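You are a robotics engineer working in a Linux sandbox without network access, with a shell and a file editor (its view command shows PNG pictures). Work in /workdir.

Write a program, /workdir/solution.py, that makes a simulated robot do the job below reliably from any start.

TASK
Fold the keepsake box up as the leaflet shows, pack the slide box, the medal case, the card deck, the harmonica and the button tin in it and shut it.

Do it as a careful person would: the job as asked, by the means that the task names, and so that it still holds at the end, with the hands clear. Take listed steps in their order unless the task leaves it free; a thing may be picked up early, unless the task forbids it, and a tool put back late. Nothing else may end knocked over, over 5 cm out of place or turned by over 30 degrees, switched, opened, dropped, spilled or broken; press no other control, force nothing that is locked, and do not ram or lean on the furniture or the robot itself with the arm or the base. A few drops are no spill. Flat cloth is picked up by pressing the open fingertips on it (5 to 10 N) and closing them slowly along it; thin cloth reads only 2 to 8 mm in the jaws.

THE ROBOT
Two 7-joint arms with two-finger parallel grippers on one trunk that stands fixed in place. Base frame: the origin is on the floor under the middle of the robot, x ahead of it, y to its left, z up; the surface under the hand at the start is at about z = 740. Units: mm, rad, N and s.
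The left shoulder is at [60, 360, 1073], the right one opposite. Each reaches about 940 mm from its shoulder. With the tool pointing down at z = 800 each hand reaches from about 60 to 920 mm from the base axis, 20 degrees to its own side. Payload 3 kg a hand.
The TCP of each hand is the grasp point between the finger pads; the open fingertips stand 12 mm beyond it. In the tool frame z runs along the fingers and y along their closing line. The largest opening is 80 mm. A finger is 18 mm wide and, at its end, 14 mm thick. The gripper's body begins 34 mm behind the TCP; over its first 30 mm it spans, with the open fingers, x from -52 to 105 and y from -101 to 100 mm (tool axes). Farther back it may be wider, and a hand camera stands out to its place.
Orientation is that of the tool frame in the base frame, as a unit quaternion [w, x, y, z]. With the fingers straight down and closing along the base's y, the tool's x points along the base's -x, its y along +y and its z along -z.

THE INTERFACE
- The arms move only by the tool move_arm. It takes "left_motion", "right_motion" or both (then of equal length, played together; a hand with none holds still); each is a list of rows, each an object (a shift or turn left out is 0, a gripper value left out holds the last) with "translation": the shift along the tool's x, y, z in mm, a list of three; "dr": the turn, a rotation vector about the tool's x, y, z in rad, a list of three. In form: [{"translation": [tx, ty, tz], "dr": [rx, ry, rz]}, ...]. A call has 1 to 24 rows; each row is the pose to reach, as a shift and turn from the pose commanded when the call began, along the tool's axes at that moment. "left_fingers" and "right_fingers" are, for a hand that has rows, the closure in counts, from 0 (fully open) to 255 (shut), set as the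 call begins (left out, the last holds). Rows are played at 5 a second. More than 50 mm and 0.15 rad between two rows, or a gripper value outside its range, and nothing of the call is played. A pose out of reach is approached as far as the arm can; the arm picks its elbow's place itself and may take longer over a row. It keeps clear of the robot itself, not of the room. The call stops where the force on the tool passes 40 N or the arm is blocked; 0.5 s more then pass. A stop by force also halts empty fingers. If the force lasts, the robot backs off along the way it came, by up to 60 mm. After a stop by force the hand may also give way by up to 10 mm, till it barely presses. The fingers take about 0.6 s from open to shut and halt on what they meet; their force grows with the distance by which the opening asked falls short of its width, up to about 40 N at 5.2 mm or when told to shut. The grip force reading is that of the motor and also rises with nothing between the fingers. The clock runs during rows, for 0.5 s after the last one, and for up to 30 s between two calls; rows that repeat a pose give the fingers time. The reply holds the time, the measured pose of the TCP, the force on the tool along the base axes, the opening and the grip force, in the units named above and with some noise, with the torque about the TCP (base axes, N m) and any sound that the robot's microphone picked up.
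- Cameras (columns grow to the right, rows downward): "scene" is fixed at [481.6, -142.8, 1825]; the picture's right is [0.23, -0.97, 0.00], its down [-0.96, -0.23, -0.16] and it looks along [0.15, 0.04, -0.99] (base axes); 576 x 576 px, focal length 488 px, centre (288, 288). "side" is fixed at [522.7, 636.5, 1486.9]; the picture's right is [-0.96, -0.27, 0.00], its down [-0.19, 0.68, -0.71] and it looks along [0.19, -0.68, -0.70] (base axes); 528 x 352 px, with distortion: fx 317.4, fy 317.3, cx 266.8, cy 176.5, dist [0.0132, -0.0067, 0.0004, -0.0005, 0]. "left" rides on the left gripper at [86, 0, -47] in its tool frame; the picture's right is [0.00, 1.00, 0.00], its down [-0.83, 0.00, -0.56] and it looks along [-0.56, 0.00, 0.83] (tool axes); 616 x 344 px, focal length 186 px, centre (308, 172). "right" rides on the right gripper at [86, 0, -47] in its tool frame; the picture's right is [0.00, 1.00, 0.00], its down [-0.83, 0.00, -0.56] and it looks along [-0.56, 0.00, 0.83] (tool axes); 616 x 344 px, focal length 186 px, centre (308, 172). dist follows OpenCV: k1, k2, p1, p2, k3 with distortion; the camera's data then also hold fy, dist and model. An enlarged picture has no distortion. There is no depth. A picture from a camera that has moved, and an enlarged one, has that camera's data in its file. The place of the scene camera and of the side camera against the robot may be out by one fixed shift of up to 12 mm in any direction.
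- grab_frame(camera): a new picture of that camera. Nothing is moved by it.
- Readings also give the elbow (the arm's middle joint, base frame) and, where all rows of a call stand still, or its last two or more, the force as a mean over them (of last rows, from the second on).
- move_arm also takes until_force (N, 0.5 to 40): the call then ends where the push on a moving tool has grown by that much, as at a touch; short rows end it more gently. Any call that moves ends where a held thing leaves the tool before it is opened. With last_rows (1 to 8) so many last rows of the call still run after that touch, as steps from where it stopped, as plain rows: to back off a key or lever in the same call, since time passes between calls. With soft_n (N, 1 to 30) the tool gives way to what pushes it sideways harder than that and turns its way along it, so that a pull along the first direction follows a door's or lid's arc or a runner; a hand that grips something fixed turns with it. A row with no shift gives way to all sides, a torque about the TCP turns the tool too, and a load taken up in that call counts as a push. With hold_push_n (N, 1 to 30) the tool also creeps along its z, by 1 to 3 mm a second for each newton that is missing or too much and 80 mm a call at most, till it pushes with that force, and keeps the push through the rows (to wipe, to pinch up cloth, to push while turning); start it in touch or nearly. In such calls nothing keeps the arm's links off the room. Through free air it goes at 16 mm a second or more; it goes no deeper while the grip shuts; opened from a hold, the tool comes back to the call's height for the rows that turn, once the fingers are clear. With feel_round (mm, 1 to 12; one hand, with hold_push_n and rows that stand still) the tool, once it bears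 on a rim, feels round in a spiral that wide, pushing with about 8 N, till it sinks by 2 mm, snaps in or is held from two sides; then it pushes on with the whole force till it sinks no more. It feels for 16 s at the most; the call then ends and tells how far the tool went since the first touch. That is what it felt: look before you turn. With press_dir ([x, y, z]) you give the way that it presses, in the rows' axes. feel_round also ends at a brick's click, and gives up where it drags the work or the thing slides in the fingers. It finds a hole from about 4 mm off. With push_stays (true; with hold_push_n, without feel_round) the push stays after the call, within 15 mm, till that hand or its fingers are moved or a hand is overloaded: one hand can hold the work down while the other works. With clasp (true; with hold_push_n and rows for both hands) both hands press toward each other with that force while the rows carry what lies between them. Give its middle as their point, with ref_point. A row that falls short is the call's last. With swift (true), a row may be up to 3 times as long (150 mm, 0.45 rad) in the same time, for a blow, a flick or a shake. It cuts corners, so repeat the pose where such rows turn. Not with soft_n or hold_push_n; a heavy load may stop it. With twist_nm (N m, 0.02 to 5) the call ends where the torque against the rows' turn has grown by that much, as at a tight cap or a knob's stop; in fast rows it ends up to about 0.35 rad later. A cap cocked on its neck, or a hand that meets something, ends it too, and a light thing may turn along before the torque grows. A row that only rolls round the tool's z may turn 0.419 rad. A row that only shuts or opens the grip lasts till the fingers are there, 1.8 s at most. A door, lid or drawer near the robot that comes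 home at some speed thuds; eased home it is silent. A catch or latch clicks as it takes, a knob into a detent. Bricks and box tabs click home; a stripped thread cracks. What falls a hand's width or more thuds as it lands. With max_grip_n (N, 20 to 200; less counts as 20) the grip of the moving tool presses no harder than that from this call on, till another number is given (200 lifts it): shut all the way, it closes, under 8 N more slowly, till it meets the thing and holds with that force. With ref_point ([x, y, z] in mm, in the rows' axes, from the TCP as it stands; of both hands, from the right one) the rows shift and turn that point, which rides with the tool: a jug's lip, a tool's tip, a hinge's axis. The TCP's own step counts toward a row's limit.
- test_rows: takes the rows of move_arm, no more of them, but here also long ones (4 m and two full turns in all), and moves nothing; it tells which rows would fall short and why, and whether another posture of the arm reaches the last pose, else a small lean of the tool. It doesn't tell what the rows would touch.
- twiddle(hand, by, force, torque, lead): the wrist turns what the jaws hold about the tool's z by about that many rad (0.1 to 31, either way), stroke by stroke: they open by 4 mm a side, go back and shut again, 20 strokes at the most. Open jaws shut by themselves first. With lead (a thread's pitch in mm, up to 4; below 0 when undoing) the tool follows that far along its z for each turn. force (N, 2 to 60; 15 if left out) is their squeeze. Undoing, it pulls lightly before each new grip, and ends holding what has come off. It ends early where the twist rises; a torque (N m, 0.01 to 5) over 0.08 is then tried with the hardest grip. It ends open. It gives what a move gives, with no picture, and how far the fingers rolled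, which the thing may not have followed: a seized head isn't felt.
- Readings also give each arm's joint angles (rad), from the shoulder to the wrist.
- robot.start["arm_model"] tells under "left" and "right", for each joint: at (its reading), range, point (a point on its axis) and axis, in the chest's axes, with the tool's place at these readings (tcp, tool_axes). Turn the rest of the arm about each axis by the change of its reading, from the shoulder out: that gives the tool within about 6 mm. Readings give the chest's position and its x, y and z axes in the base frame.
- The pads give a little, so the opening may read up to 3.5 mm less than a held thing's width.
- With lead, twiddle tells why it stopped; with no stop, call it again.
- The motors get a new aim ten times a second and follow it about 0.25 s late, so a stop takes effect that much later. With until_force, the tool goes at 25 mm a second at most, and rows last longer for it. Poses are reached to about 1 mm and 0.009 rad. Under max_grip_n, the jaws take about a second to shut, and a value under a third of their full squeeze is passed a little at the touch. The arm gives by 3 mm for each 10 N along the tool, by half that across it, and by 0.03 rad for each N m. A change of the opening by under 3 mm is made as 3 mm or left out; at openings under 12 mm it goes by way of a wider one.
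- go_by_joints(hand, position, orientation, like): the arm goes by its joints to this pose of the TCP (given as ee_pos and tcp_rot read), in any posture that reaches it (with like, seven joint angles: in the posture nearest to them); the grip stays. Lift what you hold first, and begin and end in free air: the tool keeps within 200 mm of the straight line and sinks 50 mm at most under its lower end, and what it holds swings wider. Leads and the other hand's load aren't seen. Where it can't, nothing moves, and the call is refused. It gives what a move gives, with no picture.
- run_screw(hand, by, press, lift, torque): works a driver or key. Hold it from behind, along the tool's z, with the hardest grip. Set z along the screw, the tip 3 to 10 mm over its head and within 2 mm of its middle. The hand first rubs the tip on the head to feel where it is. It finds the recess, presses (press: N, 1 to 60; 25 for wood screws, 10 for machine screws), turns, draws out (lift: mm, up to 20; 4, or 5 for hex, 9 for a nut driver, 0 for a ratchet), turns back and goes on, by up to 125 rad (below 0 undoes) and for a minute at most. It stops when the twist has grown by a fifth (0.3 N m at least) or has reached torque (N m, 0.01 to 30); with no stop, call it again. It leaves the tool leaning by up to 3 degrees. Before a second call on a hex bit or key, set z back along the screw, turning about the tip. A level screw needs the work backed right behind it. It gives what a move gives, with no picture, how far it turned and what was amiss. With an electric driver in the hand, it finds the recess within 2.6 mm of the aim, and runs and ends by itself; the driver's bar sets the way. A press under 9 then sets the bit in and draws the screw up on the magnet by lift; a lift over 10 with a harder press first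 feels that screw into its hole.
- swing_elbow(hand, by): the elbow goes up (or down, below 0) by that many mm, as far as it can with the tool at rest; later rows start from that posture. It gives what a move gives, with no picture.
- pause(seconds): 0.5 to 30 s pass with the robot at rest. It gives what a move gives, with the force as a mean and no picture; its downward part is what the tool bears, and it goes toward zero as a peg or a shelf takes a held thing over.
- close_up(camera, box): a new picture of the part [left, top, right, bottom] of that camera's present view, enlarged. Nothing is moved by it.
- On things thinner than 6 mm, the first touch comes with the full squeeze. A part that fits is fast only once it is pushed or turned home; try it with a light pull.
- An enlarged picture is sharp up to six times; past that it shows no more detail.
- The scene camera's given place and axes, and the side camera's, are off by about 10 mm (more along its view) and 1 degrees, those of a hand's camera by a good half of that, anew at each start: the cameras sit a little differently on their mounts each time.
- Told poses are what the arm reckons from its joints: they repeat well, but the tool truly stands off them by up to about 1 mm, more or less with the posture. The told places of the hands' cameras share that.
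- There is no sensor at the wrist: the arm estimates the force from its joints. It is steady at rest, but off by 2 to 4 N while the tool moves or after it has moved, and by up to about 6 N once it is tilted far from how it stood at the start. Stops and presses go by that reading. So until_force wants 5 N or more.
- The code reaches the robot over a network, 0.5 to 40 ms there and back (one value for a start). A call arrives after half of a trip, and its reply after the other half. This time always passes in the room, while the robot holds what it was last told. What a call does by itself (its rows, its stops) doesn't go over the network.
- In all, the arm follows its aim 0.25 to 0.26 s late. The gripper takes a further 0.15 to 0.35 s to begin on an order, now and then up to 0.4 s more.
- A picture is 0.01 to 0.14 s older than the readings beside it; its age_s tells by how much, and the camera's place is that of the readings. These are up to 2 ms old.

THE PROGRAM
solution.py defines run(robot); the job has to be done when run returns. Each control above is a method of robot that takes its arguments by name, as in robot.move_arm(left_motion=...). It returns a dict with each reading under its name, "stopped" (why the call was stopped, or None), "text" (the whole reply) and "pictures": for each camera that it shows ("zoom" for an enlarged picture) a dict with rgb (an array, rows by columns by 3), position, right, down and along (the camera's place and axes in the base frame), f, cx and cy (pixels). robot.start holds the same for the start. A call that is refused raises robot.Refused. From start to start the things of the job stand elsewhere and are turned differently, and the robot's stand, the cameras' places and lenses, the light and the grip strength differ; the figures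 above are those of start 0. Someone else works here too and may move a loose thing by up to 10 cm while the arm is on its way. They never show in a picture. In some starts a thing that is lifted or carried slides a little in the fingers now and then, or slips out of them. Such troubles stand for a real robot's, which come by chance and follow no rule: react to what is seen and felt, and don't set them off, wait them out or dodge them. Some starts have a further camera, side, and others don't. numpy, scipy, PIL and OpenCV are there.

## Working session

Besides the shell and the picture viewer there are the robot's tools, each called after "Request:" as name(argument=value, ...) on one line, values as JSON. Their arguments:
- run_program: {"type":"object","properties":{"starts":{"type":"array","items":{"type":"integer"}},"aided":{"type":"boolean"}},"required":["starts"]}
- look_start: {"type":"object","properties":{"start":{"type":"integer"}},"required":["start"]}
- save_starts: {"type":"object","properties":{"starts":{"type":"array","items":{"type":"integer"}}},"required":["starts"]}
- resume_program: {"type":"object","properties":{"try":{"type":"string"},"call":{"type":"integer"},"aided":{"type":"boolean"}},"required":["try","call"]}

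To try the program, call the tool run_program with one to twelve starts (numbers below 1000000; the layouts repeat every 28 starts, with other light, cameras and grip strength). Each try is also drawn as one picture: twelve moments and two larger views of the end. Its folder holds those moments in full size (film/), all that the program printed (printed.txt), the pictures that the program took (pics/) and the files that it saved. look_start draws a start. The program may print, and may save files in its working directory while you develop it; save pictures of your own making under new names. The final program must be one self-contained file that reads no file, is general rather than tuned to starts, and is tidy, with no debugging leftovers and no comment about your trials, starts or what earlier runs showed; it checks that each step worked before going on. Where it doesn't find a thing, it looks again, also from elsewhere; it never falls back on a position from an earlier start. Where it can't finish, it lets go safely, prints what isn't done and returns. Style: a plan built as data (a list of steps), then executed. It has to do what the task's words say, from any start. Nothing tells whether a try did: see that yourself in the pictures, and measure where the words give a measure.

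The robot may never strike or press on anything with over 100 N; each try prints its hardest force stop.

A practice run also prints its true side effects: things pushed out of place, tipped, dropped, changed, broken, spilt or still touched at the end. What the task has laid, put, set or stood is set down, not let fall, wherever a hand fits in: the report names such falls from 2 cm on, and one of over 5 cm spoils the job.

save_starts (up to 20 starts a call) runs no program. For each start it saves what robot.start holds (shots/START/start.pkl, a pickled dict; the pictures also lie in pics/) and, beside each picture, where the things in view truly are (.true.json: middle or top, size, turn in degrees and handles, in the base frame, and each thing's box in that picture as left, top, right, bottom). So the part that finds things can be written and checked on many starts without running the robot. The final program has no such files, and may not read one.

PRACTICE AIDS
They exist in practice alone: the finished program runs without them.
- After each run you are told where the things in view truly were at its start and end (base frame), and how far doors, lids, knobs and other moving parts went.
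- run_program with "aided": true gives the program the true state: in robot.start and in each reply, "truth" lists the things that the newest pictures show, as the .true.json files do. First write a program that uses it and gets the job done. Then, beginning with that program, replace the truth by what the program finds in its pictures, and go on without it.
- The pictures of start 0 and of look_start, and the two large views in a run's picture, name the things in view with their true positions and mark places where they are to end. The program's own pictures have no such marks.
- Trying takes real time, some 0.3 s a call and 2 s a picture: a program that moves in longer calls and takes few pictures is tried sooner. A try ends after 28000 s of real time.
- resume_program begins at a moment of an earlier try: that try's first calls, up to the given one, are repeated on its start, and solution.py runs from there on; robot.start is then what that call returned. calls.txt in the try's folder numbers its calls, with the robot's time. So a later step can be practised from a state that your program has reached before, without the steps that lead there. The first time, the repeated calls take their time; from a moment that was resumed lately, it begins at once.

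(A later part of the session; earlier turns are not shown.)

Request:
run_program(starts=[14,19,42,47,70,75,126,127,128,129,130,131], aided=true)

```text
start 14: the program ran to its end; ended at 303 s after 232 calls; force stops 1, the hardest at 46 N; side effects: none; picture: runs/105_start14/film.png
truly, at the start (base frame, mm): keepsake box middle [668.0, -116.0, 741.0], turned 13.0 degrees; slide box middle [597.0, 376.0, 750.0], turned 9.0 degrees; keepsake box inside top [668.0, -114.0, 743.0], turned 13.0 degrees; medal case middle [707.0, 365.0, 750.0], turned -75.0 degrees; card deck middle [542.0, -477.0, 749.0], turned -50.0 degrees; harmonica middle [780.0, -373.0, 749.0], turned -4.0 degrees; button tin middle [845.0, -484.0, 750.0], turned 66.0 degrees; keepsake box left lid wing middle [493.0, 113.0, 741.0], turned to 0.0 degrees (shut 90.0, open 0.0); keepsake box left front ear middle [575.0, -274.0, 741.0], turned to -0.0 degrees (shut 90.0, open 0.0); keepsake box left back ear middle [514.0, -17.0, 741.0], turned to 0.0 degrees (shut 90.0, open 0.0); keepsake box inner wall middle [712.0, -300.0, 741.0], turned to 0.0 degrees (shut 90.0, open 0.0); keepsake box wall top middle [705.0, -272.0, 741.0], turned to -0.0 degrees (shut 90.0, open 0.0); keepsake box lid middle [608.0, 137.0, 741.0], turned to 0.0 degrees (shut 90.0, open 0.0); keepsake box front wall middle [699.0, -244.0, 741.0], turned to -0.0 degrees (shut 90.0, open 0.0); keepsake box back wall middle [637.0, 13.0, 741.0], turned to -0.0 degrees (shut 90.0, open 0.0); keepsake box lid flap middle [580.0, 256.0, 741.0], turned to 0.0 degrees (shut 90.0, open 0.0)
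truly, at the end (base frame, mm): keepsake box middle [665.0, -117.0, 742.0], turned 14.0 degrees; slide box middle [590.0, 470.0, 750.0], turned 0.0 degrees; keepsake box inside top [664.0, -115.0, 743.0], turned 14.0 degrees; medal case middle [800.0, 393.0, 750.0], turned 0.0 degrees; card deck middle [542.0, -477.0, 749.0], turned -50.0 degrees; harmonica middle [780.0, -373.0, 749.0], turned -4.0 degrees; button tin middle [845.0, -484.0, 750.0], turned 66.0 degrees; keepsake box left front ear middle [576.0, -275.0, 753.0], turned to 0.0 degrees (shut 90.0, open 0.0); keepsake box lid flap middle [572.0, 254.0, 742.0], turned to 0.0 degrees (shut 90.0, open 0.0); keepsake box left side middle [544.0, -147.0, 753.0], turned to 27.4 degrees (shut 90.0, open 0.0); keepsake box left lid wing middle [487.0, 110.0, 742.0], turned to 0.0 degrees (shut 90.0, open 0.0); keepsake box lid middle [602.0, 135.0, 741.0], turned to 0.0 degrees (shut 90.0, open 0.0); keepsake box inner wall middle [711.0, -300.0, 742.0], turned to -0.0 degrees (shut 90.0, open 0.0); keepsake box wall top middle [704.0, -273.0, 742.0], turned to -0.0 degrees (shut 90.0, open 0.0); keepsake box front wall middle [697.0, -245.0, 742.0], turned to 0.0 degrees (shut 90.0, open 0.0)
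truly, parts that move: keepsake box left lid wing turns from 90 (shut) to 0 (open) degrees: 0 at the start, 0 to 0 on the way, 0 at the end; keepsake box left front ear turns from 90 (shut) to 0 (open) degrees: -0 at the start, -0 to -0 on the way, 0 at the end; keepsake box left back ear turns from 90 (shut) to 0 (open) degrees: 0 at the start, 0 to 0 on the way, 0 at the end; keepsake box inner wall turns from 90 (shut) to 0 (open) degrees: 0 at the start, 0 to 0 on the way, -0 at the end; keepsake box wall top turns from 90 (shut) to 0 (open) degrees: -0 at the start, -0 to -0 on the way, -0 at the end; keepsake box lid turns from 90 (shut) to 0 (open) degrees: 0 at the start, 0 to 0 on the way, 0 at the end; keepsake box front wall turns from 90 (shut) to 0 (open) degrees: -0 at the start, -0 to -0 on the way, 0 at the end; keepsake box back wall turns from 90 (shut) to 0 (open) degrees: -0 at the start, -0 to -0 on the way, -0 at the end
GAVE UP raise the near side wall the blank is lost from sight call 229 t 297

start 19: the program ran to its end; ended at 209 s after 180 calls; force stops 0; side effects: none; picture: runs/105_start19/film.png
truly, at the start (base frame, mm): keepsake box middle [669.0, 17.0, 741.0], turned 19.0 degrees; slide box middle [633.0, 573.0, 750.0], turned 114.0 degrees; keepsake box inside top [669.0, 18.0, 743.0], turned 19.0 degrees; medal case middle [645.0, 448.0, 750.0], turned -9.0 degrees; card deck middle [589.0, -385.0, 749.0], turned -129.0 degrees; harmonica middle [889.0, -252.0, 749.0], turned -114.0 degrees; button tin middle [733.0, -322.0, 750.0], turned -139.0 degrees; keepsake box left lid wing middle [472.0, 227.0, 741.0], turned to 0.0 degrees (shut 90.0, open 0.0); keepsake box left back ear middle [506.0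, 100.0, 741.0], turned to 0.0 degrees (shut 90.0, open 0.0); keepsake box lid middle [584.0, 262.0, 741.0], turned to 0.0 degrees (shut 90.0, open 0.0); keepsake box back wall middle [626.0, 142.0, 741.0], turned to -0.0 degrees (shut 90.0, open 0.0); keepsake box lid flap middle [544.0, 378.0, 741.0], turned to 0.0 degrees (shut 90.0, open 0.0); keepsake box left side middle [549.0, -25.0, 741.0], turned to 0.0 degrees (shut 90.0, open 0.0); keepsake box right lid wing middle [694.0, 303.0, 741.0], turned to 0.0 degrees (shut 90.0, open 0.0); keepsake box right back ear middle [746.0, 183.0, 741.0], turned to 0.0 degrees (shut 90.0, open 0.0); keepsake box left front ear middle [592.0, -150.0, 741.0], turned to -0.0 degrees (shut 90.0, open 0.0)
truly, at the end (base frame, mm): keepsake box middle [615.0, -32.0, 742.0], turned 0.0 degrees; slide box middle [633.0, 573.0, 750.0], turned 114.0 degrees; keepsake box inside top [615.0, -31.0, 743.0], turned 0.0 degrees; medal case middle [645.0, 448.0, 750.0], turned -9.0 degrees; card deck middle [589.0, -385.0, 749.0], turned -129.0 degrees; harmonica middle [889.0, -252.0, 749.0], turned -114.0 degrees; button tin middle [733.0, -322.0, 750.0], turned -139.0 degrees; keepsake box left side middle [504.0, -32.0, 765.0], turned to 69.1 degrees (shut 90.0, open 0.0); keepsake box left back ear middle [504.0, 100.0, 765.0], turned to 0.0 degrees (shut 90.0, open 0.0); keepsake box left front ear middle [504.0, -164.0, 765.0], turned to 0.0 degrees (shut 90.0, open 0.0); keepsake box back wall middle [615.0, 100.0, 741.0], turned to -0.0 degrees (shut 90.0, open 0.0); keepsake box front wall middle [614.0, -165.0, 742.0], turned to 0.0 degrees (shut 90.0, open 0.0); keepsake box wall top middle [614.0, -193.0, 742.0], turned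 to 0.0 degrees (shut 90.0, open 0.0); keepsake box inner wall middle [614.0, -222.0, 742.0], turned to 0.0 degrees (shut 90.0, open 0.0); keepsake box right side middle [742.0, -33.0, 742.0], turned to 0.0 degrees (shut 90.0, open 0.0); keepsake box left lid wing middle [498.0, 231.0, 742.0], turned to 0.0 degrees (shut 90.0, open 0.0)
truly, parts that move: keepsake box left lid wing turns from 90 (shut) to 0 (open) degrees: 0 at the start, 0 to 0 on the way, 0 at the end; keepsake box left back ear turns from 90 (shut) to 0 (open) degrees: 0 at the start, 0 to 0 on the way, 0 at the end; keepsake box lid turns from 90 (shut) to 0 (open) degrees: 0 at the start, 0 to 0 on the way, 0 at the end; keepsake box back wall turns from 90 (shut) to 0 (open) degrees: -0 at the start, -0 to -0 on the way, -0 at the end; keepsake box lid flap turns from 90 (shut) to 0 (open) degrees: 0 at the start, 0 to 0 on the way, 0 at the end; keepsake box left side turns from 90 (shut) to 0 (open) degrees: 0 at the start, 0 to 120.1 on the way, 69.1 at the end; keepsake box right lid wing turns from 90 (shut) to 0 (open) degrees: 0 at the start, 0 to 0 on the way, 0 at the end; keepsake box right back ear turns from 90 (shut) to 0 (open) degrees: 0 at the start, 0 to 0 on the way, 0 at the end
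until raise the far side wall call 180 t 209 real 359

start 42: the program ran to its end; ended at 300 s after 244 calls; force stops 1, the hardest at 41 N; side effects: none; picture: runs/105_start42/film.png
truly, at the start (base frame, mm): keepsake box middle [668.0, -116.0, 741.0], turned 13.0 degrees; slide box middle [597.0, 376.0, 750.0], turned 9.0 degrees; keepsake box inside top [668.0, -114.0, 743.0], turned 13.0 degrees; medal case middle [707.0, 365.0, 750.0], turned -75.0 degrees; card deck middle [542.0, -477.0, 749.0], turned -50.0 degrees; harmonica middle [780.0, -373.0, 749.0], turned -4.0 degrees; button tin middle [845.0, -484.0, 750.0], turned 66.0 degrees; keepsake box lid middle [608.0, 137.0, 741.0], turned to 0.0 degrees (shut 90.0, open 0.0); keepsake box back wall middle [637.0, 13.0, 741.0], turned to -0.0 degrees (shut 90.0, open 0.0); keepsake box right lid wing middle [721.0, 167.0, 741.0], turned to 0.0 degrees (shut 90.0, open 0.0); keepsake box left lid wing middle [493.0, 113.0, 741.0], turned to 0.0 degrees (shut 90.0, open 0.0); keepsake box right back ear middle [761.0, 42.0, 741.0], turned to 0.0 degrees (shut 90.0, open 0.0); keepsake box lid flap middle [580.0, 256.0, 741.0], turned to 0.0 degrees (shut 90.0, open 0.0); keepsake box left front ear middle [575.0, -274.0, 741.0], turned to -0.0 degrees (shut 90.0, open 0.0); keepsake box left back ear middle [514.0, -17.0, 741.0], turned to 0.0 degrees (shut 90.0, open 0.0); keepsake box inner wall middle [712.0, -300.0, 741.0], turned to 0.0 degrees (shut 90.0, open 0.0)
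truly, at the end (base frame, mm): keepsake box middle [600.0, -27.0, 742.0], turned 0.0 degrees; slide box middle [590.0, 474.0, 750.0], turned 0.0 degrees; keepsake box inside top [600.0, -26.0, 743.0], turned 0.0 degrees; medal case middle [711.0, 455.0, 750.0], turned 0.0 degrees; card deck middle [542.0, -477.0, 749.0], turned -50.0 degrees; harmonica middle [780.0, -373.0, 749.0], turned -4.0 degrees; button tin middle [845.0, -484.0, 750.0], turned 66.0 degrees; keepsake box left side middle [490.0, -27.0, 766.0], turned to 69.5 degrees (shut 90.0, open 0.0); keepsake box left front ear middle [490.0, -160.0, 765.0], turned to 0.0 degrees (shut 90.0, open 0.0); keepsake box left back ear middle [490.0, 104.0, 765.0], turned to 0.0 degrees (shut 90.0, open 0.0); keepsake box front wall middle [600.0, -160.0, 742.0], turned to 0.0 degrees (shut 90.0, open 0.0); keepsake box back wall middle [601.0, 105.0, 741.0], turned to -0.0 degrees (shut 90.0, open 0.0); keepsake box wall top middle [600.0, -189.0, 742.0], turned to 0.0 degrees (shut 90.0, open 0.0); keepsake box inner wall middle [600.0, -217.0, 742.0], turned to 0.0 degrees (shut 90.0, open 0.0); keepsake box right side middle [728.0, -28.0, 742.0], turned to 0.0 degrees (shut 90.0, open 0.0); keepsake box left lid wing middle [483.0, 235.0, 742.0], turned to 0.0 degrees (shut 90.0, open 0.0)
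truly, parts that move: keepsake box lid turns from 90 (shut) to 0 (open) degrees: 0 at the start, 0 to 0 on the way, 0 at the end; keepsake box back wall turns from 90 (shut) to 0 (open) degrees: -0 at the start, -0 to -0 on the way, -0 at the end; keepsake box right lid wing turns from 90 (shut) to 0 (open) degrees: 0 at the start, 0 to 0 on the way, 0 at the end; keepsake box left lid wing turns from 90 (shut) to 0 (open) degrees: 0 at the start, 0 to 0 on the way, 0 at the end; keepsake box right back ear turns from 90 (shut) to 0 (open) degrees: 0 at the start, 0 to 0.1 on the way, 0.1 at the end; keepsake box lid flap turns from 90 (shut) to 0 (open) degrees: 0 at the start, 0 to 0 on the way, 0 at the end; keepsake box left front ear turns from 90 (shut) to 0 (open) degrees: -0 at the start, -0 to -0 on the way, 0 at the end; keepsake box left back ear turns from 90 (shut) to 0 (open) degrees: 0 at the start, 0 to 0 on the way, 0 at the end
until raise the far side wall call 244 t 300 real 488

start 47: the program ran to its end; ended at 226 s after 186 calls; force stops 0; side effects: none; picture: runs/105_start47/film.png
truly, at the start (base frame, mm): keepsake box middle [669.0, 17.0, 741.0], turned 19.0 degrees; slide box middle [633.0, 573.0, 750.0], turned 114.0 degrees; keepsake box inside top [669.0, 18.0, 743.0], turned 19.0 degrees; medal case middle [645.0, 448.0, 750.0], turned -9.0 degrees; card deck middle [589.0, -385.0, 749.0], turned -129.0 degrees; harmonica middle [889.0, -252.0, 749.0], turned -114.0 degrees; button tin middle [733.0, -322.0, 750.0], turned -139.0 degrees; keepsake box left front ear middle [592.0, -150.0, 741.0], turned to -0.0 degrees (shut 90.0, open 0.0); keepsake box inner wall middle [731.0, -162.0, 741.0],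 turned to 0.0 degrees (shut 90.0, open 0.0); keepsake box wall top middle [722.0, -136.0, 741.0], turned to -0.0 degrees (shut 90.0, open 0.0); keepsake box front wall middle [712.0, -108.0, 741.0], turned to -0.0 degrees (shut 90.0, open 0.0); keepsake box left side middle [549.0, -25.0, 741.0], turned to 0.0 degrees (shut 90.0, open 0.0); keepsake box lid middle [584.0, 262.0, 741.0], turned to 0.0 degrees (shut 90.0, open 0.0); keepsake box left lid wing middle [472.0, 227.0, 741.0], turned to 0.0 degrees (shut 90.0, open 0.0); keepsake box lid flap middle [544.0, 378.0, 741.0], turned to 0.0 degrees (shut 90.0, open 0.0); keepsake box right front ear middle [832.0, -67.0, 741.0], turned to -0.0 degrees (shut 90.0, open 0.0)
truly, at the end (base frame, mm): keepsake box middle [621.0, -31.0, 742.0], turned 0.0 degrees; slide box middle [633.0, 573.0, 750.0], turned 114.0 degrees; keepsake box inside top [621.0, -29.0, 743.0], turned 0.0 degrees; medal case middle [645.0, 448.0, 750.0], turned -9.0 degrees; card deck middle [589.0, -385.0, 749.0], turned -129.0 degrees; harmonica middle [889.0, -252.0, 749.0], turned -114.0 degrees; button tin middle [733.0, -322.0, 750.0], turned -139.0 degrees; keepsake box left side middle [510.0, -32.0, 765.0], turned to 68.5 degrees (shut 90.0, open 0.0); keepsake box left back ear middle [509.0, 100.0, 765.0], turned to 0.0 degrees (shut 90.0, open 0.0); keepsake box left front ear middle [511.0, -164.0, 765.0], turned to 0.0 degrees (shut 90.0, open 0.0); keepsake box back wall middle [620.0, 101.0, 741.0], turned to -0.0 degrees (shut 90.0, open 0.0); keepsake box front wall middle [622.0, -163.0, 742.0], turned to 0.0 degrees (shut 90.0, open 0.0); keepsake box wall top middle [622.0, -192.0, 742.0], turned to 0.0 degrees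 (shut 90.0, open 0.0); keepsake box inner wall middle [622.0, -220.0, 742.0], turned to -0.0 degrees (shut 90.0, open 0.0); keepsake box right side middle [748.0, -30.0, 742.0], turned to 0.0 degrees (shut 90.0, open 0.0); keepsake box left lid wing middle [502.0, 231.0, 742.0], turned to 0.0 degrees (shut 90.0, open 0.0)
truly, parts that move: keepsake box left front ear turns from 90 (shut) to 0 (open) degrees: -0 at the start, -0 to -0 on the way, 0 at the end; keepsake box inner wall turns from 90 (shut) to 0 (open) degrees: 0 at the start, 0 to 0 on the way, -0 at the end; keepsake box wall top turns from 90 (shut) to 0 (open) degrees: -0 at the start, -0 to -0 on the way, 0 at the end; keepsake box front wall turns from 90 (shut) to 0 (open) degrees: -0 at the start, -0 to 0.1 on the way, 0 at the end; keepsake box left side turns from 90 (shut) to 0 (open) degrees: 0 at the start, 0 to 120.2 on the way, 68.5 at the end; keepsake box lid turns from 90 (shut) to 0 (open) degrees: 0 at the start, 0 to 0 on the way, 0 at the end; keepsake box left lid wing turns from 90 (shut) to 0 (open) degrees: 0 at the start, 0 to 0 on the way, 0 at the end; keepsake box lid flap turns from 90 (shut) to 0 (open) degrees: 0 at the start, 0 to 0 on the way, 0 at the end
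until raise the far side wall call 186 t 226 real 387

start 70: the program ran to its end; ended at 312 s after 245 calls; force stops 1, the hardest at 40 N; side effects: none; picture: runs/105_start70/film.png
truly, at the start (base frame, mm): keepsake box middle [668.0, -116.0, 741.0], turned 13.0 degrees; slide box middle [597.0, 376.0, 750.0], turned 9.0 degrees; keepsake box inside top [668.0, -114.0, 743.0], turned 13.0 degrees; medal case middle [707.0, 365.0, 750.0], turned -75.0 degrees; card deck middle [542.0, -477.0, 749.0], turned -50.0 degrees; harmonica middle [780.0, -373.0, 749.0], turned -4.0 degrees; button tin middle [845.0, -484.0, 750.0], turned 66.0 degrees; keepsake box left front ear middle [575.0, -274.0, 741.0], turned to -0.0 degrees (shut 90.0, open 0.0); keepsake box left lid wing middle [493.0, 113.0, 741.0], turned to 0.0 degrees (shut 90.0, open 0.0); keepsake box left back ear middle [514.0, -17.0, 741.0], turned to 0.0 degrees (shut 90.0, open 0.0); keepsake box inner wall middle [712.0, -300.0, 741.0], turned to 0.0 degrees (shut 90.0, open 0.0); keepsake box wall top middle [705.0, -272.0, 741.0], turned to -0.0 degrees (shut 90.0, open 0.0); keepsake box front wall middle [699.0, -244.0, 741.0], turned to -0.0 degrees (shut 90.0, open 0.0); keepsake box left side middle [544.0, -145.0, 741.0], turned to 0.0 degrees (shut 90.0, open 0.0); keepsake box lid middle [608.0, 137.0, 741.0], turned to 0.0 degrees (shut 90.0, open 0.0); keepsake box back wall middle [637.0, 13.0, 741.0], turned to -0.0 degrees (shut 90.0, open 0.0)
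truly, at the end (base frame, mm): keepsake box middle [600.0, -29.0, 742.0], turned -1.0 degrees; slide box middle [590.0, 470.0, 750.0], turned 0.0 degrees; keepsake box inside top [600.0, -28.0, 743.0], turned -1.0 degrees; medal case middle [715.0, 467.0, 750.0], turned -16.0 degrees; card deck middle [542.0, -477.0, 749.0], turned -50.0 degrees; harmonica middle [780.0, -373.0, 749.0], turned -4.0 degrees; button tin middle [845.0, -484.0, 750.0], turned 66.0 degrees; keepsake box left side middle [489.0, -28.0, 766.0], turned to 69.7 degrees (shut 90.0, open 0.0); keepsake box left front ear middle [488.0, -161.0, 765.0], turned to -0.1 degrees (shut 90.0, open 0.0); keepsake box left back ear middle [491.0, 103.0, 765.0], turned to -0.1 degrees (shut 90.0, open 0.0); keepsake box front wall middle [599.0, -162.0, 742.0], turned to 0.0 degrees (shut 90.0, open 0.0); keepsake box back wall middle [601.0, 103.0, 742.0], turned to -0.0 degrees (shut 90.0, open 0.0); keepsake box wall top middle [598.0, -190.0, 742.0], turned to 0.1 degrees (shut 90.0, open 0.0); keepsake box inner wall middle [598.0, -219.0, 742.0], turned to 0.1 degrees (shut 90.0, open 0.0); keepsake box right side middle [727.0, -30.0, 742.0], turned to 0.1 degrees (shut 90.0, open 0.0); keepsake box left lid wing middle [485.0, 235.0, 742.0], turned to 0.5 degrees (shut 90.0, open 0.0)
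truly, parts that move: keepsake box left front ear turns from 90 (shut) to 0 (open) degrees: -0 at the start, -0.1 to -0 on the way, -0.1 at the end; keepsake box left lid wing turns from 90 (shut) to 0 (open) degrees: 0 at the start, 0 to 0.5 on the way, 0.5 at the end; keepsake box left back ear turns from 90 (shut) to 0 (open) degrees: 0 at the start, -0.1 to 0 on the way, -0.1 at the end; keepsake box inner wall turns from 90 (shut) to 0 (open) degrees: 0 at the start, 0 to 0.1 on the way, 0.1 at the end; keepsake box wall top turns from 90 (shut) to 0 (open) degrees: -0 at the start, -0 to 0.1 on the way, 0.1 at the end; keepsake box front wall turns from 90 (shut) to 0 (open) degrees: -0 at the start, -0 to 0.1 on the way, 0 at the end; keepsake box left side turns from 90 (shut) to 0 (open) degrees: 0 at the start, 0 to 120.7 on the way, 69.7 at the end; keepsake box lid turns from 90 (shut) to 0 (open) degrees: 0 at the start, 0 to 0 on the way, 0 at the end
until raise the far side wall call 245 t 312 real 520

start 75: the program ran to its end; ended at 232 s after 189 calls; force stops 1, the hardest at 40 N; side effects: none; picture: runs/105_start75/film.png
truly, at the start (base frame, mm): keepsake box middle [669.0, 17.0, 741.0], turned 19.0 degrees; slide box middle [633.0, 573.0, 750.0], turned 114.0 degrees; keepsake box inside top [669.0, 18.0, 743.0], turned 19.0 degrees; medal case middle [645.0, 448.0, 750.0], turned -9.0 degrees; card deck middle [589.0, -385.0, 749.0], turned -129.0 degrees; harmonica middle [889.0, -252.0, 749.0], turned -114.0 degrees; button tin middle [733.0, -322.0, 750.0], turned -139.0 degrees; keepsake box left lid wing middle [472.0, 227.0, 741.0], turned to 0.0 degrees (shut 90.0, open 0.0); keepsake box left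 front ear middle [592.0, -150.0, 741.0], turned to -0.0 degrees (shut 90.0, open 0.0); keepsake box left back ear middle [506.0, 100.0, 741.0], turned to 0.0 degrees (shut 90.0, open 0.0); keepsake box lid middle [584.0, 262.0, 741.0], turned to 0.0 degrees (shut 90.0, open 0.0); keepsake box back wall middle [626.0, 142.0, 741.0], turned to -0.0 degrees (shut 90.0, open 0.0); keepsake box inner wall middle [731.0, -162.0, 741.0], turned to 0.0 degrees (shut 90.0, open 0.0); keepsake box wall top middle [722.0, -136.0, 741.0], turned to -0.0 degrees (shut 90.0, open 0.0); keepsake box front wall middle [712.0, -108.0, 741.0], turned to -0.0 degrees (shut 90.0, open 0.0); keepsake box lid flap middle [544.0, 378.0, 741.0], turned to 0.0 degrees (shut 90.0, open 0.0)
truly, at the end (base frame, mm): keepsake box middle [620.0, -31.0, 742.0], turned 0.0 degrees; slide box middle [633.0, 573.0, 750.0], turned 114.0 degrees; keepsake box inside top [620.0, -29.0, 743.0], turned 0.0 degrees; medal case middle [645.0, 448.0, 750.0], turned -9.0 degrees; card deck middle [589.0, -385.0, 749.0], turned -129.0 degrees; harmonica middle [889.0, -252.0, 749.0], turned -114.0 degrees; button tin middle [733.0, -322.0, 750.0], turned -139.0 degrees; keepsake box left side middle [509.0, -30.0, 765.0], turned to 68.3 degrees (shut 90.0, open 0.0); keepsake box left back ear middle [510.0, 101.0, 765.0], turned to 0.0 degrees (shut 90.0, open 0.0); keepsake box left front ear middle [509.0, -163.0, 765.0], turned to -0.0 degrees (shut 90.0, open 0.0); keepsake box back wall middle [621.0, 102.0, 742.0], turned to -0.0 degrees (shut 90.0, open 0.0); keepsake box front wall middle [620.0, -163.0, 742.0], turned to 0.1 degrees (shut 90.0, open 0.0); keepsake box wall top middle [620.0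, -192.0, 742.0], turned to 0.0 degrees (shut 90.0, open 0.0); keepsake box inner wall middle [620.0, -220.0, 742.0], turned to -0.0 degrees (shut 90.0, open 0.0); keepsake box right side middle [748.0, -31.0, 742.0], turned to 0.0 degrees (shut 90.0, open 0.0); keepsake box left lid wing middle [504.0, 233.0, 742.0], turned to 0.0 degrees (shut 90.0, open 0.0)
truly, parts that move: keepsake box left lid wing turns from 90 (shut) to 0 (open) degrees: 0 at the start, 0 to 0 on the way, 0 at the end; keepsake box left front ear turns from 90 (shut) to 0 (open) degrees: -0 at the start, -0 to -0 on the way, -0 at the end; keepsake box left back ear turns from 90 (shut) to 0 (open) degrees: 0 at the start, 0 to 0 on the way, 0 at the end; keepsake box lid turns from 90 (shut) to 0 (open) degrees: 0 at the start, 0 to 0 on the way, 0 at the end; keepsake box back wall turns from 90 (shut) to 0 (open) degrees: -0 at the start, -0 to -0 on the way, -0 at the end; keepsake box inner wall turns from 90 (shut) to 0 (open) degrees: 0 at the start, 0 to 0 on the way, -0 at the end; keepsake box wall top turns from 90 (shut) to 0 (open) degrees: -0 at the start, -0 to -0 on the way, 0 at the end; keepsake box front wall turns from 90 (shut) to 0 (open) degrees: -0 at the start, -0 to 0.1 on the way, 0.1 at the end
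until raise the far side wall call 189 t 232 real 398

start 126: the program ran to its end; ended at 253 s after 206 calls; force stops 0; side effects: none; picture: runs/105_start126/film.png
truly, at the start (base frame, mm): keepsake box middle [668.0, -116.0, 741.0], turned 13.0 degrees; slide box middle [597.0, 376.0, 750.0], turned 9.0 degrees; keepsake box inside top [668.0, -114.0, 743.0], turned 13.0 degrees; medal case middle [707.0, 365.0, 750.0], turned -75.0 degrees; card deck middle [542.0, -477.0, 749.0], turned -50.0 degrees; harmonica middle [780.0, -373.0, 749.0], turned -4.0 degrees; button tin middle [845.0, -484.0, 750.0], turned 66.0 degrees; keepsake box lid middle [608.0, 137.0, 741.0], turned to 0.0 degrees (shut 90.0, open 0.0); keepsake box left lid wing middle [493.0, 113.0, 741.0], turned to 0.0 degrees (shut 90.0, open 0.0); keepsake box lid flap middle [580.0, 256.0, 741.0], turned to 0.0 degrees (shut 90.0, open 0.0); keepsake box back wall middle [637.0, 13.0, 741.0], turned to -0.0 degrees (shut 90.0, open 0.0); keepsake box left back ear middle [514.0, -17.0, 741.0], turned to 0.0 degrees (shut 90.0, open 0.0); keepsake box right lid wing middle [721.0, 167.0, 741.0], turned to 0.0 degrees (shut 90.0, open 0.0); keepsake box left front ear middle [575.0, -274.0, 741.0], turned to -0.0 degrees (shut 90.0, open 0.0); keepsake box right back ear middle [761.0, 42.0, 741.0], turned to 0.0 degrees (shut 90.0, open 0.0); keepsake box left side middle [544.0, -145.0, 741.0], turned to 0.0 degrees (shut 90.0, open 0.0)
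truly, at the end (base frame, mm): keepsake box middle [600.0, -27.0, 742.0], turned 0.0 degrees; slide box middle [590.0, 470.0, 750.0], turned 0.0 degrees; keepsake box inside top [600.0, -26.0, 743.0], turned 0.0 degrees; medal case middle [709.0, 456.0, 750.0], turned 0.0 degrees; card deck middle [542.0, -477.0, 749.0], turned -50.0 degrees; harmonica middle [780.0, -373.0, 749.0], turned -4.0 degrees; button tin middle [845.0, -484.0, 750.0], turned 66.0 degrees; keepsake box left side middle [489.0, -27.0, 765.0], turned to 69.1 degrees (shut 90.0, open 0.0); keepsake box left front ear middle [489.0, -159.0, 765.0], turned to 0.0 degrees (shut 90.0, open 0.0); keepsake box left back ear middle [490.0, 105.0, 765.0], turned to 0.0 degrees (shut 90.0, open 0.0); keepsake box front wall middle [599.0, -160.0, 742.0], turned to 0.0 degrees (shut 90.0, open 0.0); keepsake box back wall middle [600.0, 105.0, 742.0], turned to -0.0 degrees (shut 90.0, open 0.0); keepsake box wall top middle [599.0, -189.0, 742.0], turned to 0.0 degrees (shut 90.0, open 0.0); keepsake box inner wall middle [599.0, -217.0, 742.0], turned to -0.0 degrees (shut 90.0, open 0.0); keepsake box right side middle [727.0, -28.0, 742.0], turned to 0.0 degrees (shut 90.0, open 0.0); keepsake box left lid wing middle [484.0, 236.0, 742.0], turned to 0.0 degrees (shut 90.0, open 0.0)
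truly, parts that move: keepsake box lid turns from 90 (shut) to 0 (open) degrees: 0 at the start, 0 to 0 on the way, 0 at the end; keepsake box left lid wing turns from 90 (shut) to 0 (open) degrees: 0 at the start, 0 to 0 on the way, 0 at the end; keepsake box lid flap turns from 90 (shut) to 0 (open) degrees: 0 at the start, 0 to 0 on the way, 0 at the end; keepsake box back wall turns from 90 (shut) to 0 (open) degrees: -0 at the start, -0 to -0 on the way, -0 at the end; keepsake box left back ear turns from 90 (shut) to 0 (open) degrees: 0 at the start, 0 to 0 on the way, 0 at the end; keepsake box right lid wing turns from 90 (shut) to 0 (open) degrees: 0 at the start, 0 to 0 on the way, 0 at the end; keepsake box left front ear turns from 90 (shut) to 0 (open) degrees: -0 at the start, -0 to -0 on the way, 0 at the end; keepsake box right back ear turns from 90 (shut) to 0 (open) degrees: 0 at the start, 0 to 0.2 on the way, 0.2 at the end
until raise the far side wall call 206 t 252 real 418

start 127: the program ran to its end; ended at 275 s after 225 calls; force stops 0; side effects: none; picture: runs/105_start127/film.png
truly, at the start (base frame, mm): keepsake box middle [617.0, 0.0, 741.0], turned -22.0 degrees; slide box middle [531.0, 534.0, 750.0], turned 41.0 degrees; keepsake box inside top [617.0, 2.0, 743.0], turned -22.0 degrees; medal case middle [771.0, 550.0, 750.0], turned 56.0 degrees; card deck middle [522.0, -268.0, 749.0], turned 85.0 degrees; harmonica middle [660.0, -382.0, 749.0], turned 82.0 degrees; button tin middle [883.0, -272.0, 750.0], turned 12.0 degrees; keepsake box inner wall middle [545.0, -176.0, 741.0], turned to 0.0 degrees (shut 90.0, open 0.0); keepsake box left back ear middle [549.0, 170.0, 741.0], turned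 to 0.0 degrees (shut 90.0, open 0.0); keepsake box wall top middle [556.0, -149.0, 741.0], turned to -0.0 degrees (shut 90.0, open 0.0); keepsake box right front ear middle [684.0, -171.0, 741.0], turned to -0.0 degrees (shut 90.0, open 0.0); keepsake box front wall middle [567.0, -123.0, 741.0], turned to -0.0 degrees (shut 90.0, open 0.0); keepsake box left lid wing middle [607.0, 288.0, 741.0], turned to 0.0 degrees (shut 90.0, open 0.0); keepsake box left side middle [499.0, 48.0, 741.0], turned to 0.0 degrees (shut 90.0, open 0.0); keepsake box back wall middle [667.0, 122.0, 741.0], turned to -0.0 degrees (shut 90.0, open 0.0); keepsake box left front ear middle [449.0, -75.0, 741.0], turned to -0.0 degrees (shut 90.0, open 0.0)
truly, at the end (base frame, mm): keepsake box middle [600.0, -30.0, 742.0], turned 0.0 degrees; slide box middle [531.0, 534.0, 750.0], turned 41.0 degrees; keepsake box inside top [600.0, -28.0, 743.0], turned 0.0 degrees; medal case middle [771.0, 550.0, 750.0], turned 56.0 degrees; card deck middle [514.0, -340.0, 749.0], turned 0.0 degrees; harmonica middle [660.0, -382.0, 749.0], turned 82.0 degrees; button tin middle [883.0, -272.0, 750.0], turned 12.0 degrees; keepsake box left side middle [489.0, -30.0, 766.0], turned to 69.5 degrees (shut 90.0, open 0.0); keepsake box left back ear middle [489.0, 102.0, 766.0], turned to 0.0 degrees (shut 90.0, open 0.0); keepsake box left front ear middle [489.0, -163.0, 765.0], turned to -0.0 degrees (shut 90.0, open 0.0); keepsake box front wall middle [600.0, -162.0, 742.0], turned to 0.0 degrees (shut 90.0, open 0.0); keepsake box back wall middle [599.0, 102.0, 742.0], turned to -0.2 degrees (shut 90.0, open 0.0); keepsake box wall top middle [600.0, -191.0, 742.0], turned to -0.0 degrees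 (shut 90.0, open 0.0); keepsake box inner wall middle [600.0, -220.0, 742.0], turned to -0.0 degrees (shut 90.0, open 0.0); keepsake box right side middle [727.0, -30.0, 742.0], turned to 0.0 degrees (shut 90.0, open 0.0); keepsake box left lid wing middle [482.0, 233.0, 742.0], turned to 0.0 degrees (shut 90.0, open 0.0)
truly, parts that move: keepsake box inner wall turns from 90 (shut) to 0 (open) degrees: 0 at the start, 0 to 0 on the way, -0 at the end; keepsake box left back ear turns from 90 (shut) to 0 (open) degrees: 0 at the start, 0 to 0 on the way, 0 at the end; keepsake box wall top turns from 90 (shut) to 0 (open) degrees: -0 at the start, -0 to -0 on the way, -0 at the end; keepsake box right front ear turns from 90 (shut) to 0 (open) degrees: -0 at the start, -0 to -0 on the way, 0 at the end; keepsake box front wall turns from 90 (shut) to 0 (open) degrees: -0 at the start, -0 to 0.1 on the way, 0 at the end; keepsake box left lid wing turns from 90 (shut) to 0 (open) degrees: 0 at the start, 0 to 0 on the way, 0 at the end; keepsake box left side turns from 90 (shut) to 0 (open) degrees: 0 at the start, 0 to 121.3 on the way, 69.5 at the end; keepsake box back wall turns from 90 (shut) to 0 (open) degrees: -0 at the start, -0.2 to 0.1 on the way, -0.2 at the end
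until raise the far side wall call 225 t 275 real 461

start 128: the program ran to its end; ended at 257 s after 204 calls; force stops 0; side effects: none; picture: runs/105_start128/film.png
truly, at the start (base frame, mm): keepsake box middle [633.0, -56.0, 741.0], turned 3.0 degrees; slide box middle [754.0, 427.0, 750.0], turned -132.0 degrees; keepsake box inside top [633.0, -54.0, 743.0], turned 3.0 degrees; medal case middle [927.0, 351.0, 750.0], turned 178.0 degrees; card deck middle [560.0, -491.0, 749.0], turned 23.0 degrees; harmonica middle [731.0, -436.0, 749.0], turned -93.0 degrees; button tin middle [825.0, -321.0, 750.0], turned 111.0 degrees; keepsake box lid middle [617.0, 203.0, 741.0], turned to 0.0 degrees (shut 90.0, open 0.0); keepsake box back wall middle [625.0, 76.0, 741.0], turned to -0.0 degrees (shut 90.0, open 0.0); keepsake box inner wall middle [644.0, -245.0, 741.0], turned to 0.0 degrees (shut 90.0, open 0.0); keepsake box left lid wing middle [500.0, 200.0, 741.0], turned to 0.0 degrees (shut 90.0, open 0.0); keepsake box left front ear middle [514.0, -196.0, 741.0], turned to -0.0 degrees (shut 90.0, open 0.0); keepsake box left back ear middle [498.0, 68.0, 741.0], turned to 0.0 degrees (shut 90.0, open 0.0); keepsake box wall top middle [642.0, -217.0, 741.0], turned to -0.0 degrees (shut 90.0, open 0.0); keepsake box front wall middle [640.0, -188.0, 741.0], turned to -0.0 degrees (shut 90.0, open 0.0); keepsake box right lid wing middle [734.0, 213.0, 741.0], turned to 0.0 degrees (shut 90.0, open 0.0)
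truly, at the end (base frame, mm): keepsake box middle [619.0, -29.0, 742.0], turned 0.0 degrees; slide box middle [785.0, 456.0, 750.0], turned 180.0 degrees; keepsake box inside top [619.0, -27.0, 743.0], turned 0.0 degrees; medal case middle [927.0, 351.0, 750.0], turned 178.0 degrees; card deck middle [560.0, -491.0, 749.0], turned 23.0 degrees; harmonica middle [731.0, -436.0, 749.0], turned -93.0 degrees; button tin middle [825.0, -321.0, 750.0], turned 111.0 degrees; keepsake box left side middle [509.0, -29.0, 765.0], turned to 69.0 degrees (shut 90.0, open 0.0); keepsake box left front ear middle [508.0, -161.0, 765.0], turned to 0.0 degrees (shut 90.0, open 0.0); keepsake box left back ear middle [509.0, 103.0, 765.0], turned to 0.0 degrees (shut 90.0, open 0.0); keepsake box front wall middle [619.0, -161.0, 742.0], turned to 0.0 degrees (shut 90.0, open 0.0); keepsake box back wall middle [620.0, 103.0, 742.0], turned to -0.0 degrees (shut 90.0, open 0.0); keepsake box wall top middle [619.0, -190.0, 742.0], turned to 0.0 degrees (shut 90.0, open 0.0); keepsake box inner wall middle [619.0, -219.0, 742.0], turned to 0.0 degrees (shut 90.0, open 0.0); keepsake box right side middle [747.0, -29.0, 742.0], turned to 0.1 degrees (shut 90.0, open 0.0); keepsake box left lid wing middle [503.0, 234.0, 742.0], turned to 0.0 degrees (shut 90.0, open 0.0)
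truly, parts that move: keepsake box lid turns from 90 (shut) to 0 (open) degrees: 0 at the start, 0 to 0 on the way, 0 at the end; keepsake box back wall turns from 90 (shut) to 0 (open) degrees: -0 at the start, -0 to -0 on the way, -0 at the end; keepsake box inner wall turns from 90 (shut) to 0 (open) degrees: 0 at the start, 0 to 0 on the way, 0 at the end; keepsake box left lid wing turns from 90 (shut) to 0 (open) degrees: 0 at the start, 0 to 0 on the way, 0 at the end; keepsake box left front ear turns from 90 (shut) to 0 (open) degrees: -0 at the start, -0 to -0 on the way, 0 at the end; keepsake box left back ear turns from 90 (shut) to 0 (open) degrees: 0 at the start, 0 to 0 on the way, 0 at the end; keepsake box wall top turns from 90 (shut) to 0 (open) degrees: -0 at the start, -0 to -0 on the way, 0 at the end; keepsake box front wall turns from 90 (shut) to 0 (open) degrees: -0 at the start, -0 to 0.1 on the way, 0 at the end
until raise the far side wall call 204 t 257 real 433

start 129: the program ran to its end; ended at 295 s after 238 calls; force stops 2, the hardest at 40 N; side effects: none; picture: runs/105_start129/film.png
truly, at the start (base frame, mm): keepsake box middle [672.0, 3.0, 741.0], turned 13.0 degrees; slide box middle [758.0, 425.0, 750.0], turned 2.0 degrees; keepsake box inside top [672.0, 5.0, 743.0], turned 13.0 degrees; medal case middle [803.0, 548.0, 750.0], turned 124.0 degrees; card deck middle [572.0, -395.0, 749.0], turned 29.0 degrees; harmonica middle [783.0, -348.0, 749.0], turned -54.0 degrees; button tin middle [644.0, -269.0, 750.0], turned -52.0 degrees; keepsake box lid middle [615.0, 256.0, 741.0], turned to 0.0 degrees (shut 90.0, open 0.0); keepsake box left front ear middle [577.0, -154.0, 741.0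], turned to -0.0 degrees (shut 90.0, open 0.0); keepsake box left lid wing middle [500.0, 233.0, 741.0], turned to 0.0 degrees (shut 90.0, open 0.0); keepsake box inner wall middle [714.0, -182.0, 741.0], turned to 0.0 degrees (shut 90.0, open 0.0); keepsake box lid flap middle [588.0, 375.0, 741.0], turned to 0.0 degrees (shut 90.0, open 0.0); keepsake box back wall middle [643.0, 132.0, 741.0], turned to -0.0 degrees (shut 90.0, open 0.0); keepsake box wall top middle [707.0, -154.0, 741.0], turned to -0.0 degrees (shut 90.0, open 0.0); keepsake box right lid wing middle [728.0, 285.0, 741.0], turned to 0.0 degrees (shut 90.0, open 0.0); keepsake box front wall middle [701.0, -126.0, 741.0], turned to -0.0 degrees (shut 90.0, open 0.0)
truly, at the end (base frame, mm): keepsake box middle [620.0, -29.0, 742.0], turned 0.0 degrees; slide box middle [801.0, 440.0, 750.0], turned -1.0 degrees; keepsake box inside top [620.0, -27.0, 743.0], turned 0.0 degrees; medal case middle [803.0, 548.0, 750.0], turned 124.0 degrees; card deck middle [572.0, -395.0, 749.0], turned 29.0 degrees; harmonica middle [783.0, -348.0, 749.0], turned -54.0 degrees; button tin middle [665.0, -325.0, 750.0], turned -52.0 degrees; keepsake box left side middle [510.0, -29.0, 766.0], turned to 69.5 degrees (shut 90.0, open 0.0); keepsake box left front ear middle [510.0, -162.0, 765.0], turned to -0.1 degrees (shut 90.0, open 0.0); keepsake box left back ear middle [510.0, 103.0, 765.0], turned to -0.1 degrees (shut 90.0, open 0.0); keepsake box front wall middle [620.0, -161.0, 742.0], turned to 0.1 degrees (shut 90.0, open 0.0); keepsake box back wall middle [620.0, 103.0, 742.0], turned to -0.0 degrees (shut 90.0, open 0.0); keepsake box wall top middle [620.0, -190.0, 742.0], turned to 0.0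 degrees (shut 90.0, open 0.0); keepsake box inner wall middle [620.0, -219.0, 742.0], turned to 0.0 degrees (shut 90.0, open 0.0); keepsake box right side middle [747.0, -29.0, 742.0], turned to 0.5 degrees (shut 90.0, open 0.0); keepsake box left lid wing middle [503.0, 234.0, 742.0], turned to 0.5 degrees (shut 90.0, open 0.0)
truly, parts that move: keepsake box lid turns from 90 (shut) to 0 (open) degrees: 0 at the start, 0 to 0 on the way, 0 at the end; keepsake box left front ear turns from 90 (shut) to 0 (open) degrees: -0 at the start, -0.1 to -0 on the way, -0.1 at the end; keepsake box left lid wing turns from 90 (shut) to 0 (open) degrees: 0 at the start, 0 to 0.5 on the way, 0.5 at the end; keepsake box inner wall turns from 90 (shut) to 0 (open) degrees: 0 at the start, 0 to 0 on the way, 0 at the end; keepsake box lid flap turns from 90 (shut) to 0 (open) degrees: 0 at the start, 0 to 0 on the way, 0 at the end; keepsake box back wall turns from 90 (shut) to 0 (open) degrees: -0 at the start, -0 to 0.1 on the way, -0 at the end; keepsake box wall top turns from 90 (shut) to 0 (open) degrees: -0 at the start, -0 to -0 on the way, 0 at the end; keepsake box right lid wing turns from 90 (shut) to 0 (open) degrees: 0 at the start, 0 to 0 on the way, 0 at the end
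until raise the far side wall call 238 t 295 real 464

start 130: the program ran to its end; ended at 266 s after 216 calls; force stops 0; side effects: none; picture: runs/105_start130/film.png
truly, at the start (base frame, mm): keepsake box middle [656.0, -96.0, 741.0], turned 15.0 degrees; slide box middle [623.0, 404.0, 750.0], turned -120.0 degrees; keepsake box inside top [655.0, -95.0, 743.0], turned 15.0 degrees; medal case middle [736.0, 318.0, 750.0], turned -107.0 degrees; card deck middle [668.0, -475.0, 749.0], turned 94.0 degrees; harmonica middle [855.0, -394.0, 749.0], turned 158.0 degrees; button tin middle [874.0, -294.0, 750.0], turned 177.0 degrees; keepsake box lid middle [590.0, 154.0, 741.0], turned to 0.0 degrees (shut 90.0, open 0.0); keepsake box left lid wing middle [475.0, 128.0, 741.0], turned to 0.0 degrees (shut 90.0, open 0.0); keepsake box lid flap middle [558.0, 273.0, 741.0], turned to 0.0 degrees (shut 90.0, open 0.0); keepsake box right lid wing middle [702.0, 188.0, 741.0], turned to 0.0 degrees (shut 90.0, open 0.0); keepsake box back wall middle [622.0, 31.0, 741.0], turned to -0.0 degrees (shut 90.0, open 0.0); keepsake box left back ear middle [499.0, -2.0, 741.0], turned to 0.0 degrees (shut 90.0, open 0.0); keepsake box left front ear middle [567.0, -257.0, 741.0], turned to -0.0 degrees (shut 90.0, open 0.0); keepsake box right back ear middle [745.0, 63.0, 741.0], turned to 0.0 degrees (shut 90.0, open 0.0); keepsake box inner wall middle [704.0, -280.0, 741.0], turned to 0.0 degrees (shut 90.0, open 0.0)
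truly, at the end (base frame, mm): keepsake box middle [600.0, -29.0, 742.0], turned 0.0 degrees; slide box middle [621.0, 470.0, 750.0], turned -180.0 degrees; keepsake box inside top [600.0, -28.0, 743.0], turned 0.0 degrees; medal case middle [801.0, 394.0, 750.0], turned 180.0 degrees; card deck middle [668.0, -475.0, 749.0], turned 94.0 degrees; harmonica middle [855.0, -394.0, 749.0], turned 158.0 degrees; button tin middle [874.0, -294.0, 750.0], turned 177.0 degrees; keepsake box left side middle [487.0, -30.0, 765.0], turned to 65.0 degrees (shut 90.0, open 0.0); keepsake box left front ear middle [488.0, -162.0, 765.0], turned to -0.0 degrees (shut 90.0, open 0.0); keepsake box left back ear middle [487.0, 102.0, 765.0], turned to 0.0 degrees (shut 90.0, open 0.0); keepsake box front wall middle [600.0, -162.0, 742.0], turned to 0.0 degrees (shut 90.0, open 0.0); keepsake box back wall middle [600.0, 103.0, 742.0], turned to -0.0 degrees (shut 90.0, open 0.0); keepsake box wall top middle [600.0, -191.0, 742.0], turned to -0.0 degrees (shut 90.0, open 0.0); keepsake box inner wall middle [600.0, -219.0, 742.0], turned to -0.0 degrees (shut 90.0, open 0.0); keepsake box right side middle [727.0, -29.0, 742.0], turned to 0.0 degrees (shut 90.0, open 0.0); keepsake box left lid wing middle [482.0, 233.0, 742.0], turned to 0.0 degrees (shut 90.0, open 0.0)
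truly, parts that move: keepsake box lid turns from 90 (shut) to 0 (open) degrees: 0 at the start, 0 to 0 on the way, 0 at the end; keepsake box left lid wing turns from 90 (shut) to 0 (open) degrees: 0 at the start, 0 to 0 on the way, 0 at the end; keepsake box lid flap turns from 90 (shut) to 0 (open) degrees: 0 at the start, 0 to 0 on the way, 0 at the end; keepsake box right lid wing turns from 90 (shut) to 0 (open) degrees: 0 at the start, 0 to 0 on the way, 0 at the end; keepsake box back wall turns from 90 (shut) to 0 (open) degrees: -0 at the start, -0 to 0.1 on the way, -0 at the end; keepsake box left back ear turns from 90 (shut) to 0 (open) degrees: 0 at the start, 0 to 0 on the way, 0 at the end; keepsake box left front ear turns from 90 (shut) to 0 (open) degrees: -0 at the start, -0 to -0 on the way, -0 at the end; keepsake box right back ear turns from 90 (shut) to 0 (open) degrees: 0 at the start, 0 to 0.1 on the way, 0.1 at the end
until raise the far side wall call 216 t 266 real 437

start 131: the program ran to its end; ended at 215 s after 182 calls; force stops 0; side effects: none; picture: runs/105_start131/film.png
truly, at the start (base frame, mm): keepsake box middle [669.0, 17.0, 741.0], turned 19.0 degrees; slide box middle [633.0, 573.0, 750.0], turned 114.0 degrees; keepsake box inside top [669.0, 18.0, 743.0], turned 19.0 degrees; medal case middle [645.0, 448.0, 750.0], turned -9.0 degrees; card deck middle [589.0, -385.0, 749.0], turned -129.0 degrees; harmonica middle [889.0, -252.0, 749.0], turned -114.0 degrees; button tin middle [733.0, -322.0, 750.0], turned -139.0 degrees; keepsake box lid middle [584.0, 262.0, 741.0], turned to 0.0 degrees (shut 90.0, open 0.0); keepsake box left lid wing middle [472.0, 227.0, 741.0], turned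 to 0.0 degrees (shut 90.0, open 0.0); keepsake box back wall middle [626.0, 142.0, 741.0], turned to -0.0 degrees (shut 90.0, open 0.0); keepsake box left back ear middle [506.0, 100.0, 741.0], turned to 0.0 degrees (shut 90.0, open 0.0); keepsake box left front ear middle [592.0, -150.0, 741.0], turned to -0.0 degrees (shut 90.0, open 0.0); keepsake box inner wall middle [731.0, -162.0, 741.0], turned to 0.0 degrees (shut 90.0, open 0.0); keepsake box wall top middle [722.0, -136.0, 741.0], turned to -0.0 degrees (shut 90.0, open 0.0); keepsake box lid flap middle [544.0, 378.0, 741.0], turned to 0.0 degrees (shut 90.0, open 0.0); keepsake box right lid wing middle [694.0, 303.0, 741.0], turned to 0.0 degrees (shut 90.0, open 0.0)
truly, at the end (base frame, mm): keepsake box middle [616.0, -28.0, 742.0], turned 0.0 degrees; slide box middle [633.0, 573.0, 750.0], turned 114.0 degrees; keepsake box inside top [616.0, -27.0, 743.0], turned 0.0 degrees; medal case middle [645.0, 448.0, 750.0], turned -9.0 degrees; card deck middle [589.0, -385.0, 749.0], turned -129.0 degrees; harmonica middle [889.0, -252.0, 749.0], turned -114.0 degrees; button tin middle [733.0, -322.0, 750.0], turned -139.0 degrees; keepsake box left side middle [505.0, -29.0, 765.0], turned to 68.8 degrees (shut 90.0, open 0.0); keepsake box left front ear middle [505.0, -161.0, 765.0], turned to 0.0 degrees (shut 90.0, open 0.0); keepsake box left back ear middle [505.0, 103.0, 765.0], turned to 0.0 degrees (shut 90.0, open 0.0); keepsake box front wall middle [616.0, -161.0, 742.0], turned to 0.0 degrees (shut 90.0, open 0.0); keepsake box back wall middle [616.0, 104.0, 741.0], turned to -0.0 degrees (shut 90.0, open 0.0); keepsake box wall top middle [616.0, -190.0, 742.0], turned to 0.0 degrees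 (shut 90.0, open 0.0); keepsake box inner wall middle [616.0, -218.0, 742.0], turned to 0.0 degrees (shut 90.0, open 0.0); keepsake box right side middle [743.0, -28.0, 742.0], turned to 0.1 degrees (shut 90.0, open 0.0); keepsake box left lid wing middle [498.0, 234.0, 742.0], turned to 0.0 degrees (shut 90.0, open 0.0)
truly, parts that move: keepsake box lid turns from 90 (shut) to 0 (open) degrees: 0 at the start, 0 to 0 on the way, 0 at the end; keepsake box left lid wing turns from 90 (shut) to 0 (open) degrees: 0 at the start, 0 to 0 on the way, 0 at the end; keepsake box back wall turns from 90 (shut) to 0 (open) degrees: -0 at the start, -0 to 0.1 on the way, -0 at the end; keepsake box left back ear turns from 90 (shut) to 0 (open) degrees: 0 at the start, 0 to 0 on the way, 0 at the end; keepsake box left front ear turns from 90 (shut) to 0 (open) degrees: -0 at the start, -0 to -0 on the way, 0 at the end; keepsake box inner wall turns from 90 (shut) to 0 (open) degrees: 0 at the start, 0 to 0 on the way, 0 at the end; keepsake box wall top turns from 90 (shut) to 0 (open) degrees: -0 at the start, -0 to -0 on the way, 0 at the end; keepsake box lid flap turns from 90 (shut) to 0 (open) degrees: 0 at the start, 0 to 0 on the way, 0 at the end
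until raise the far side wall call 182 t 215 real 361
```

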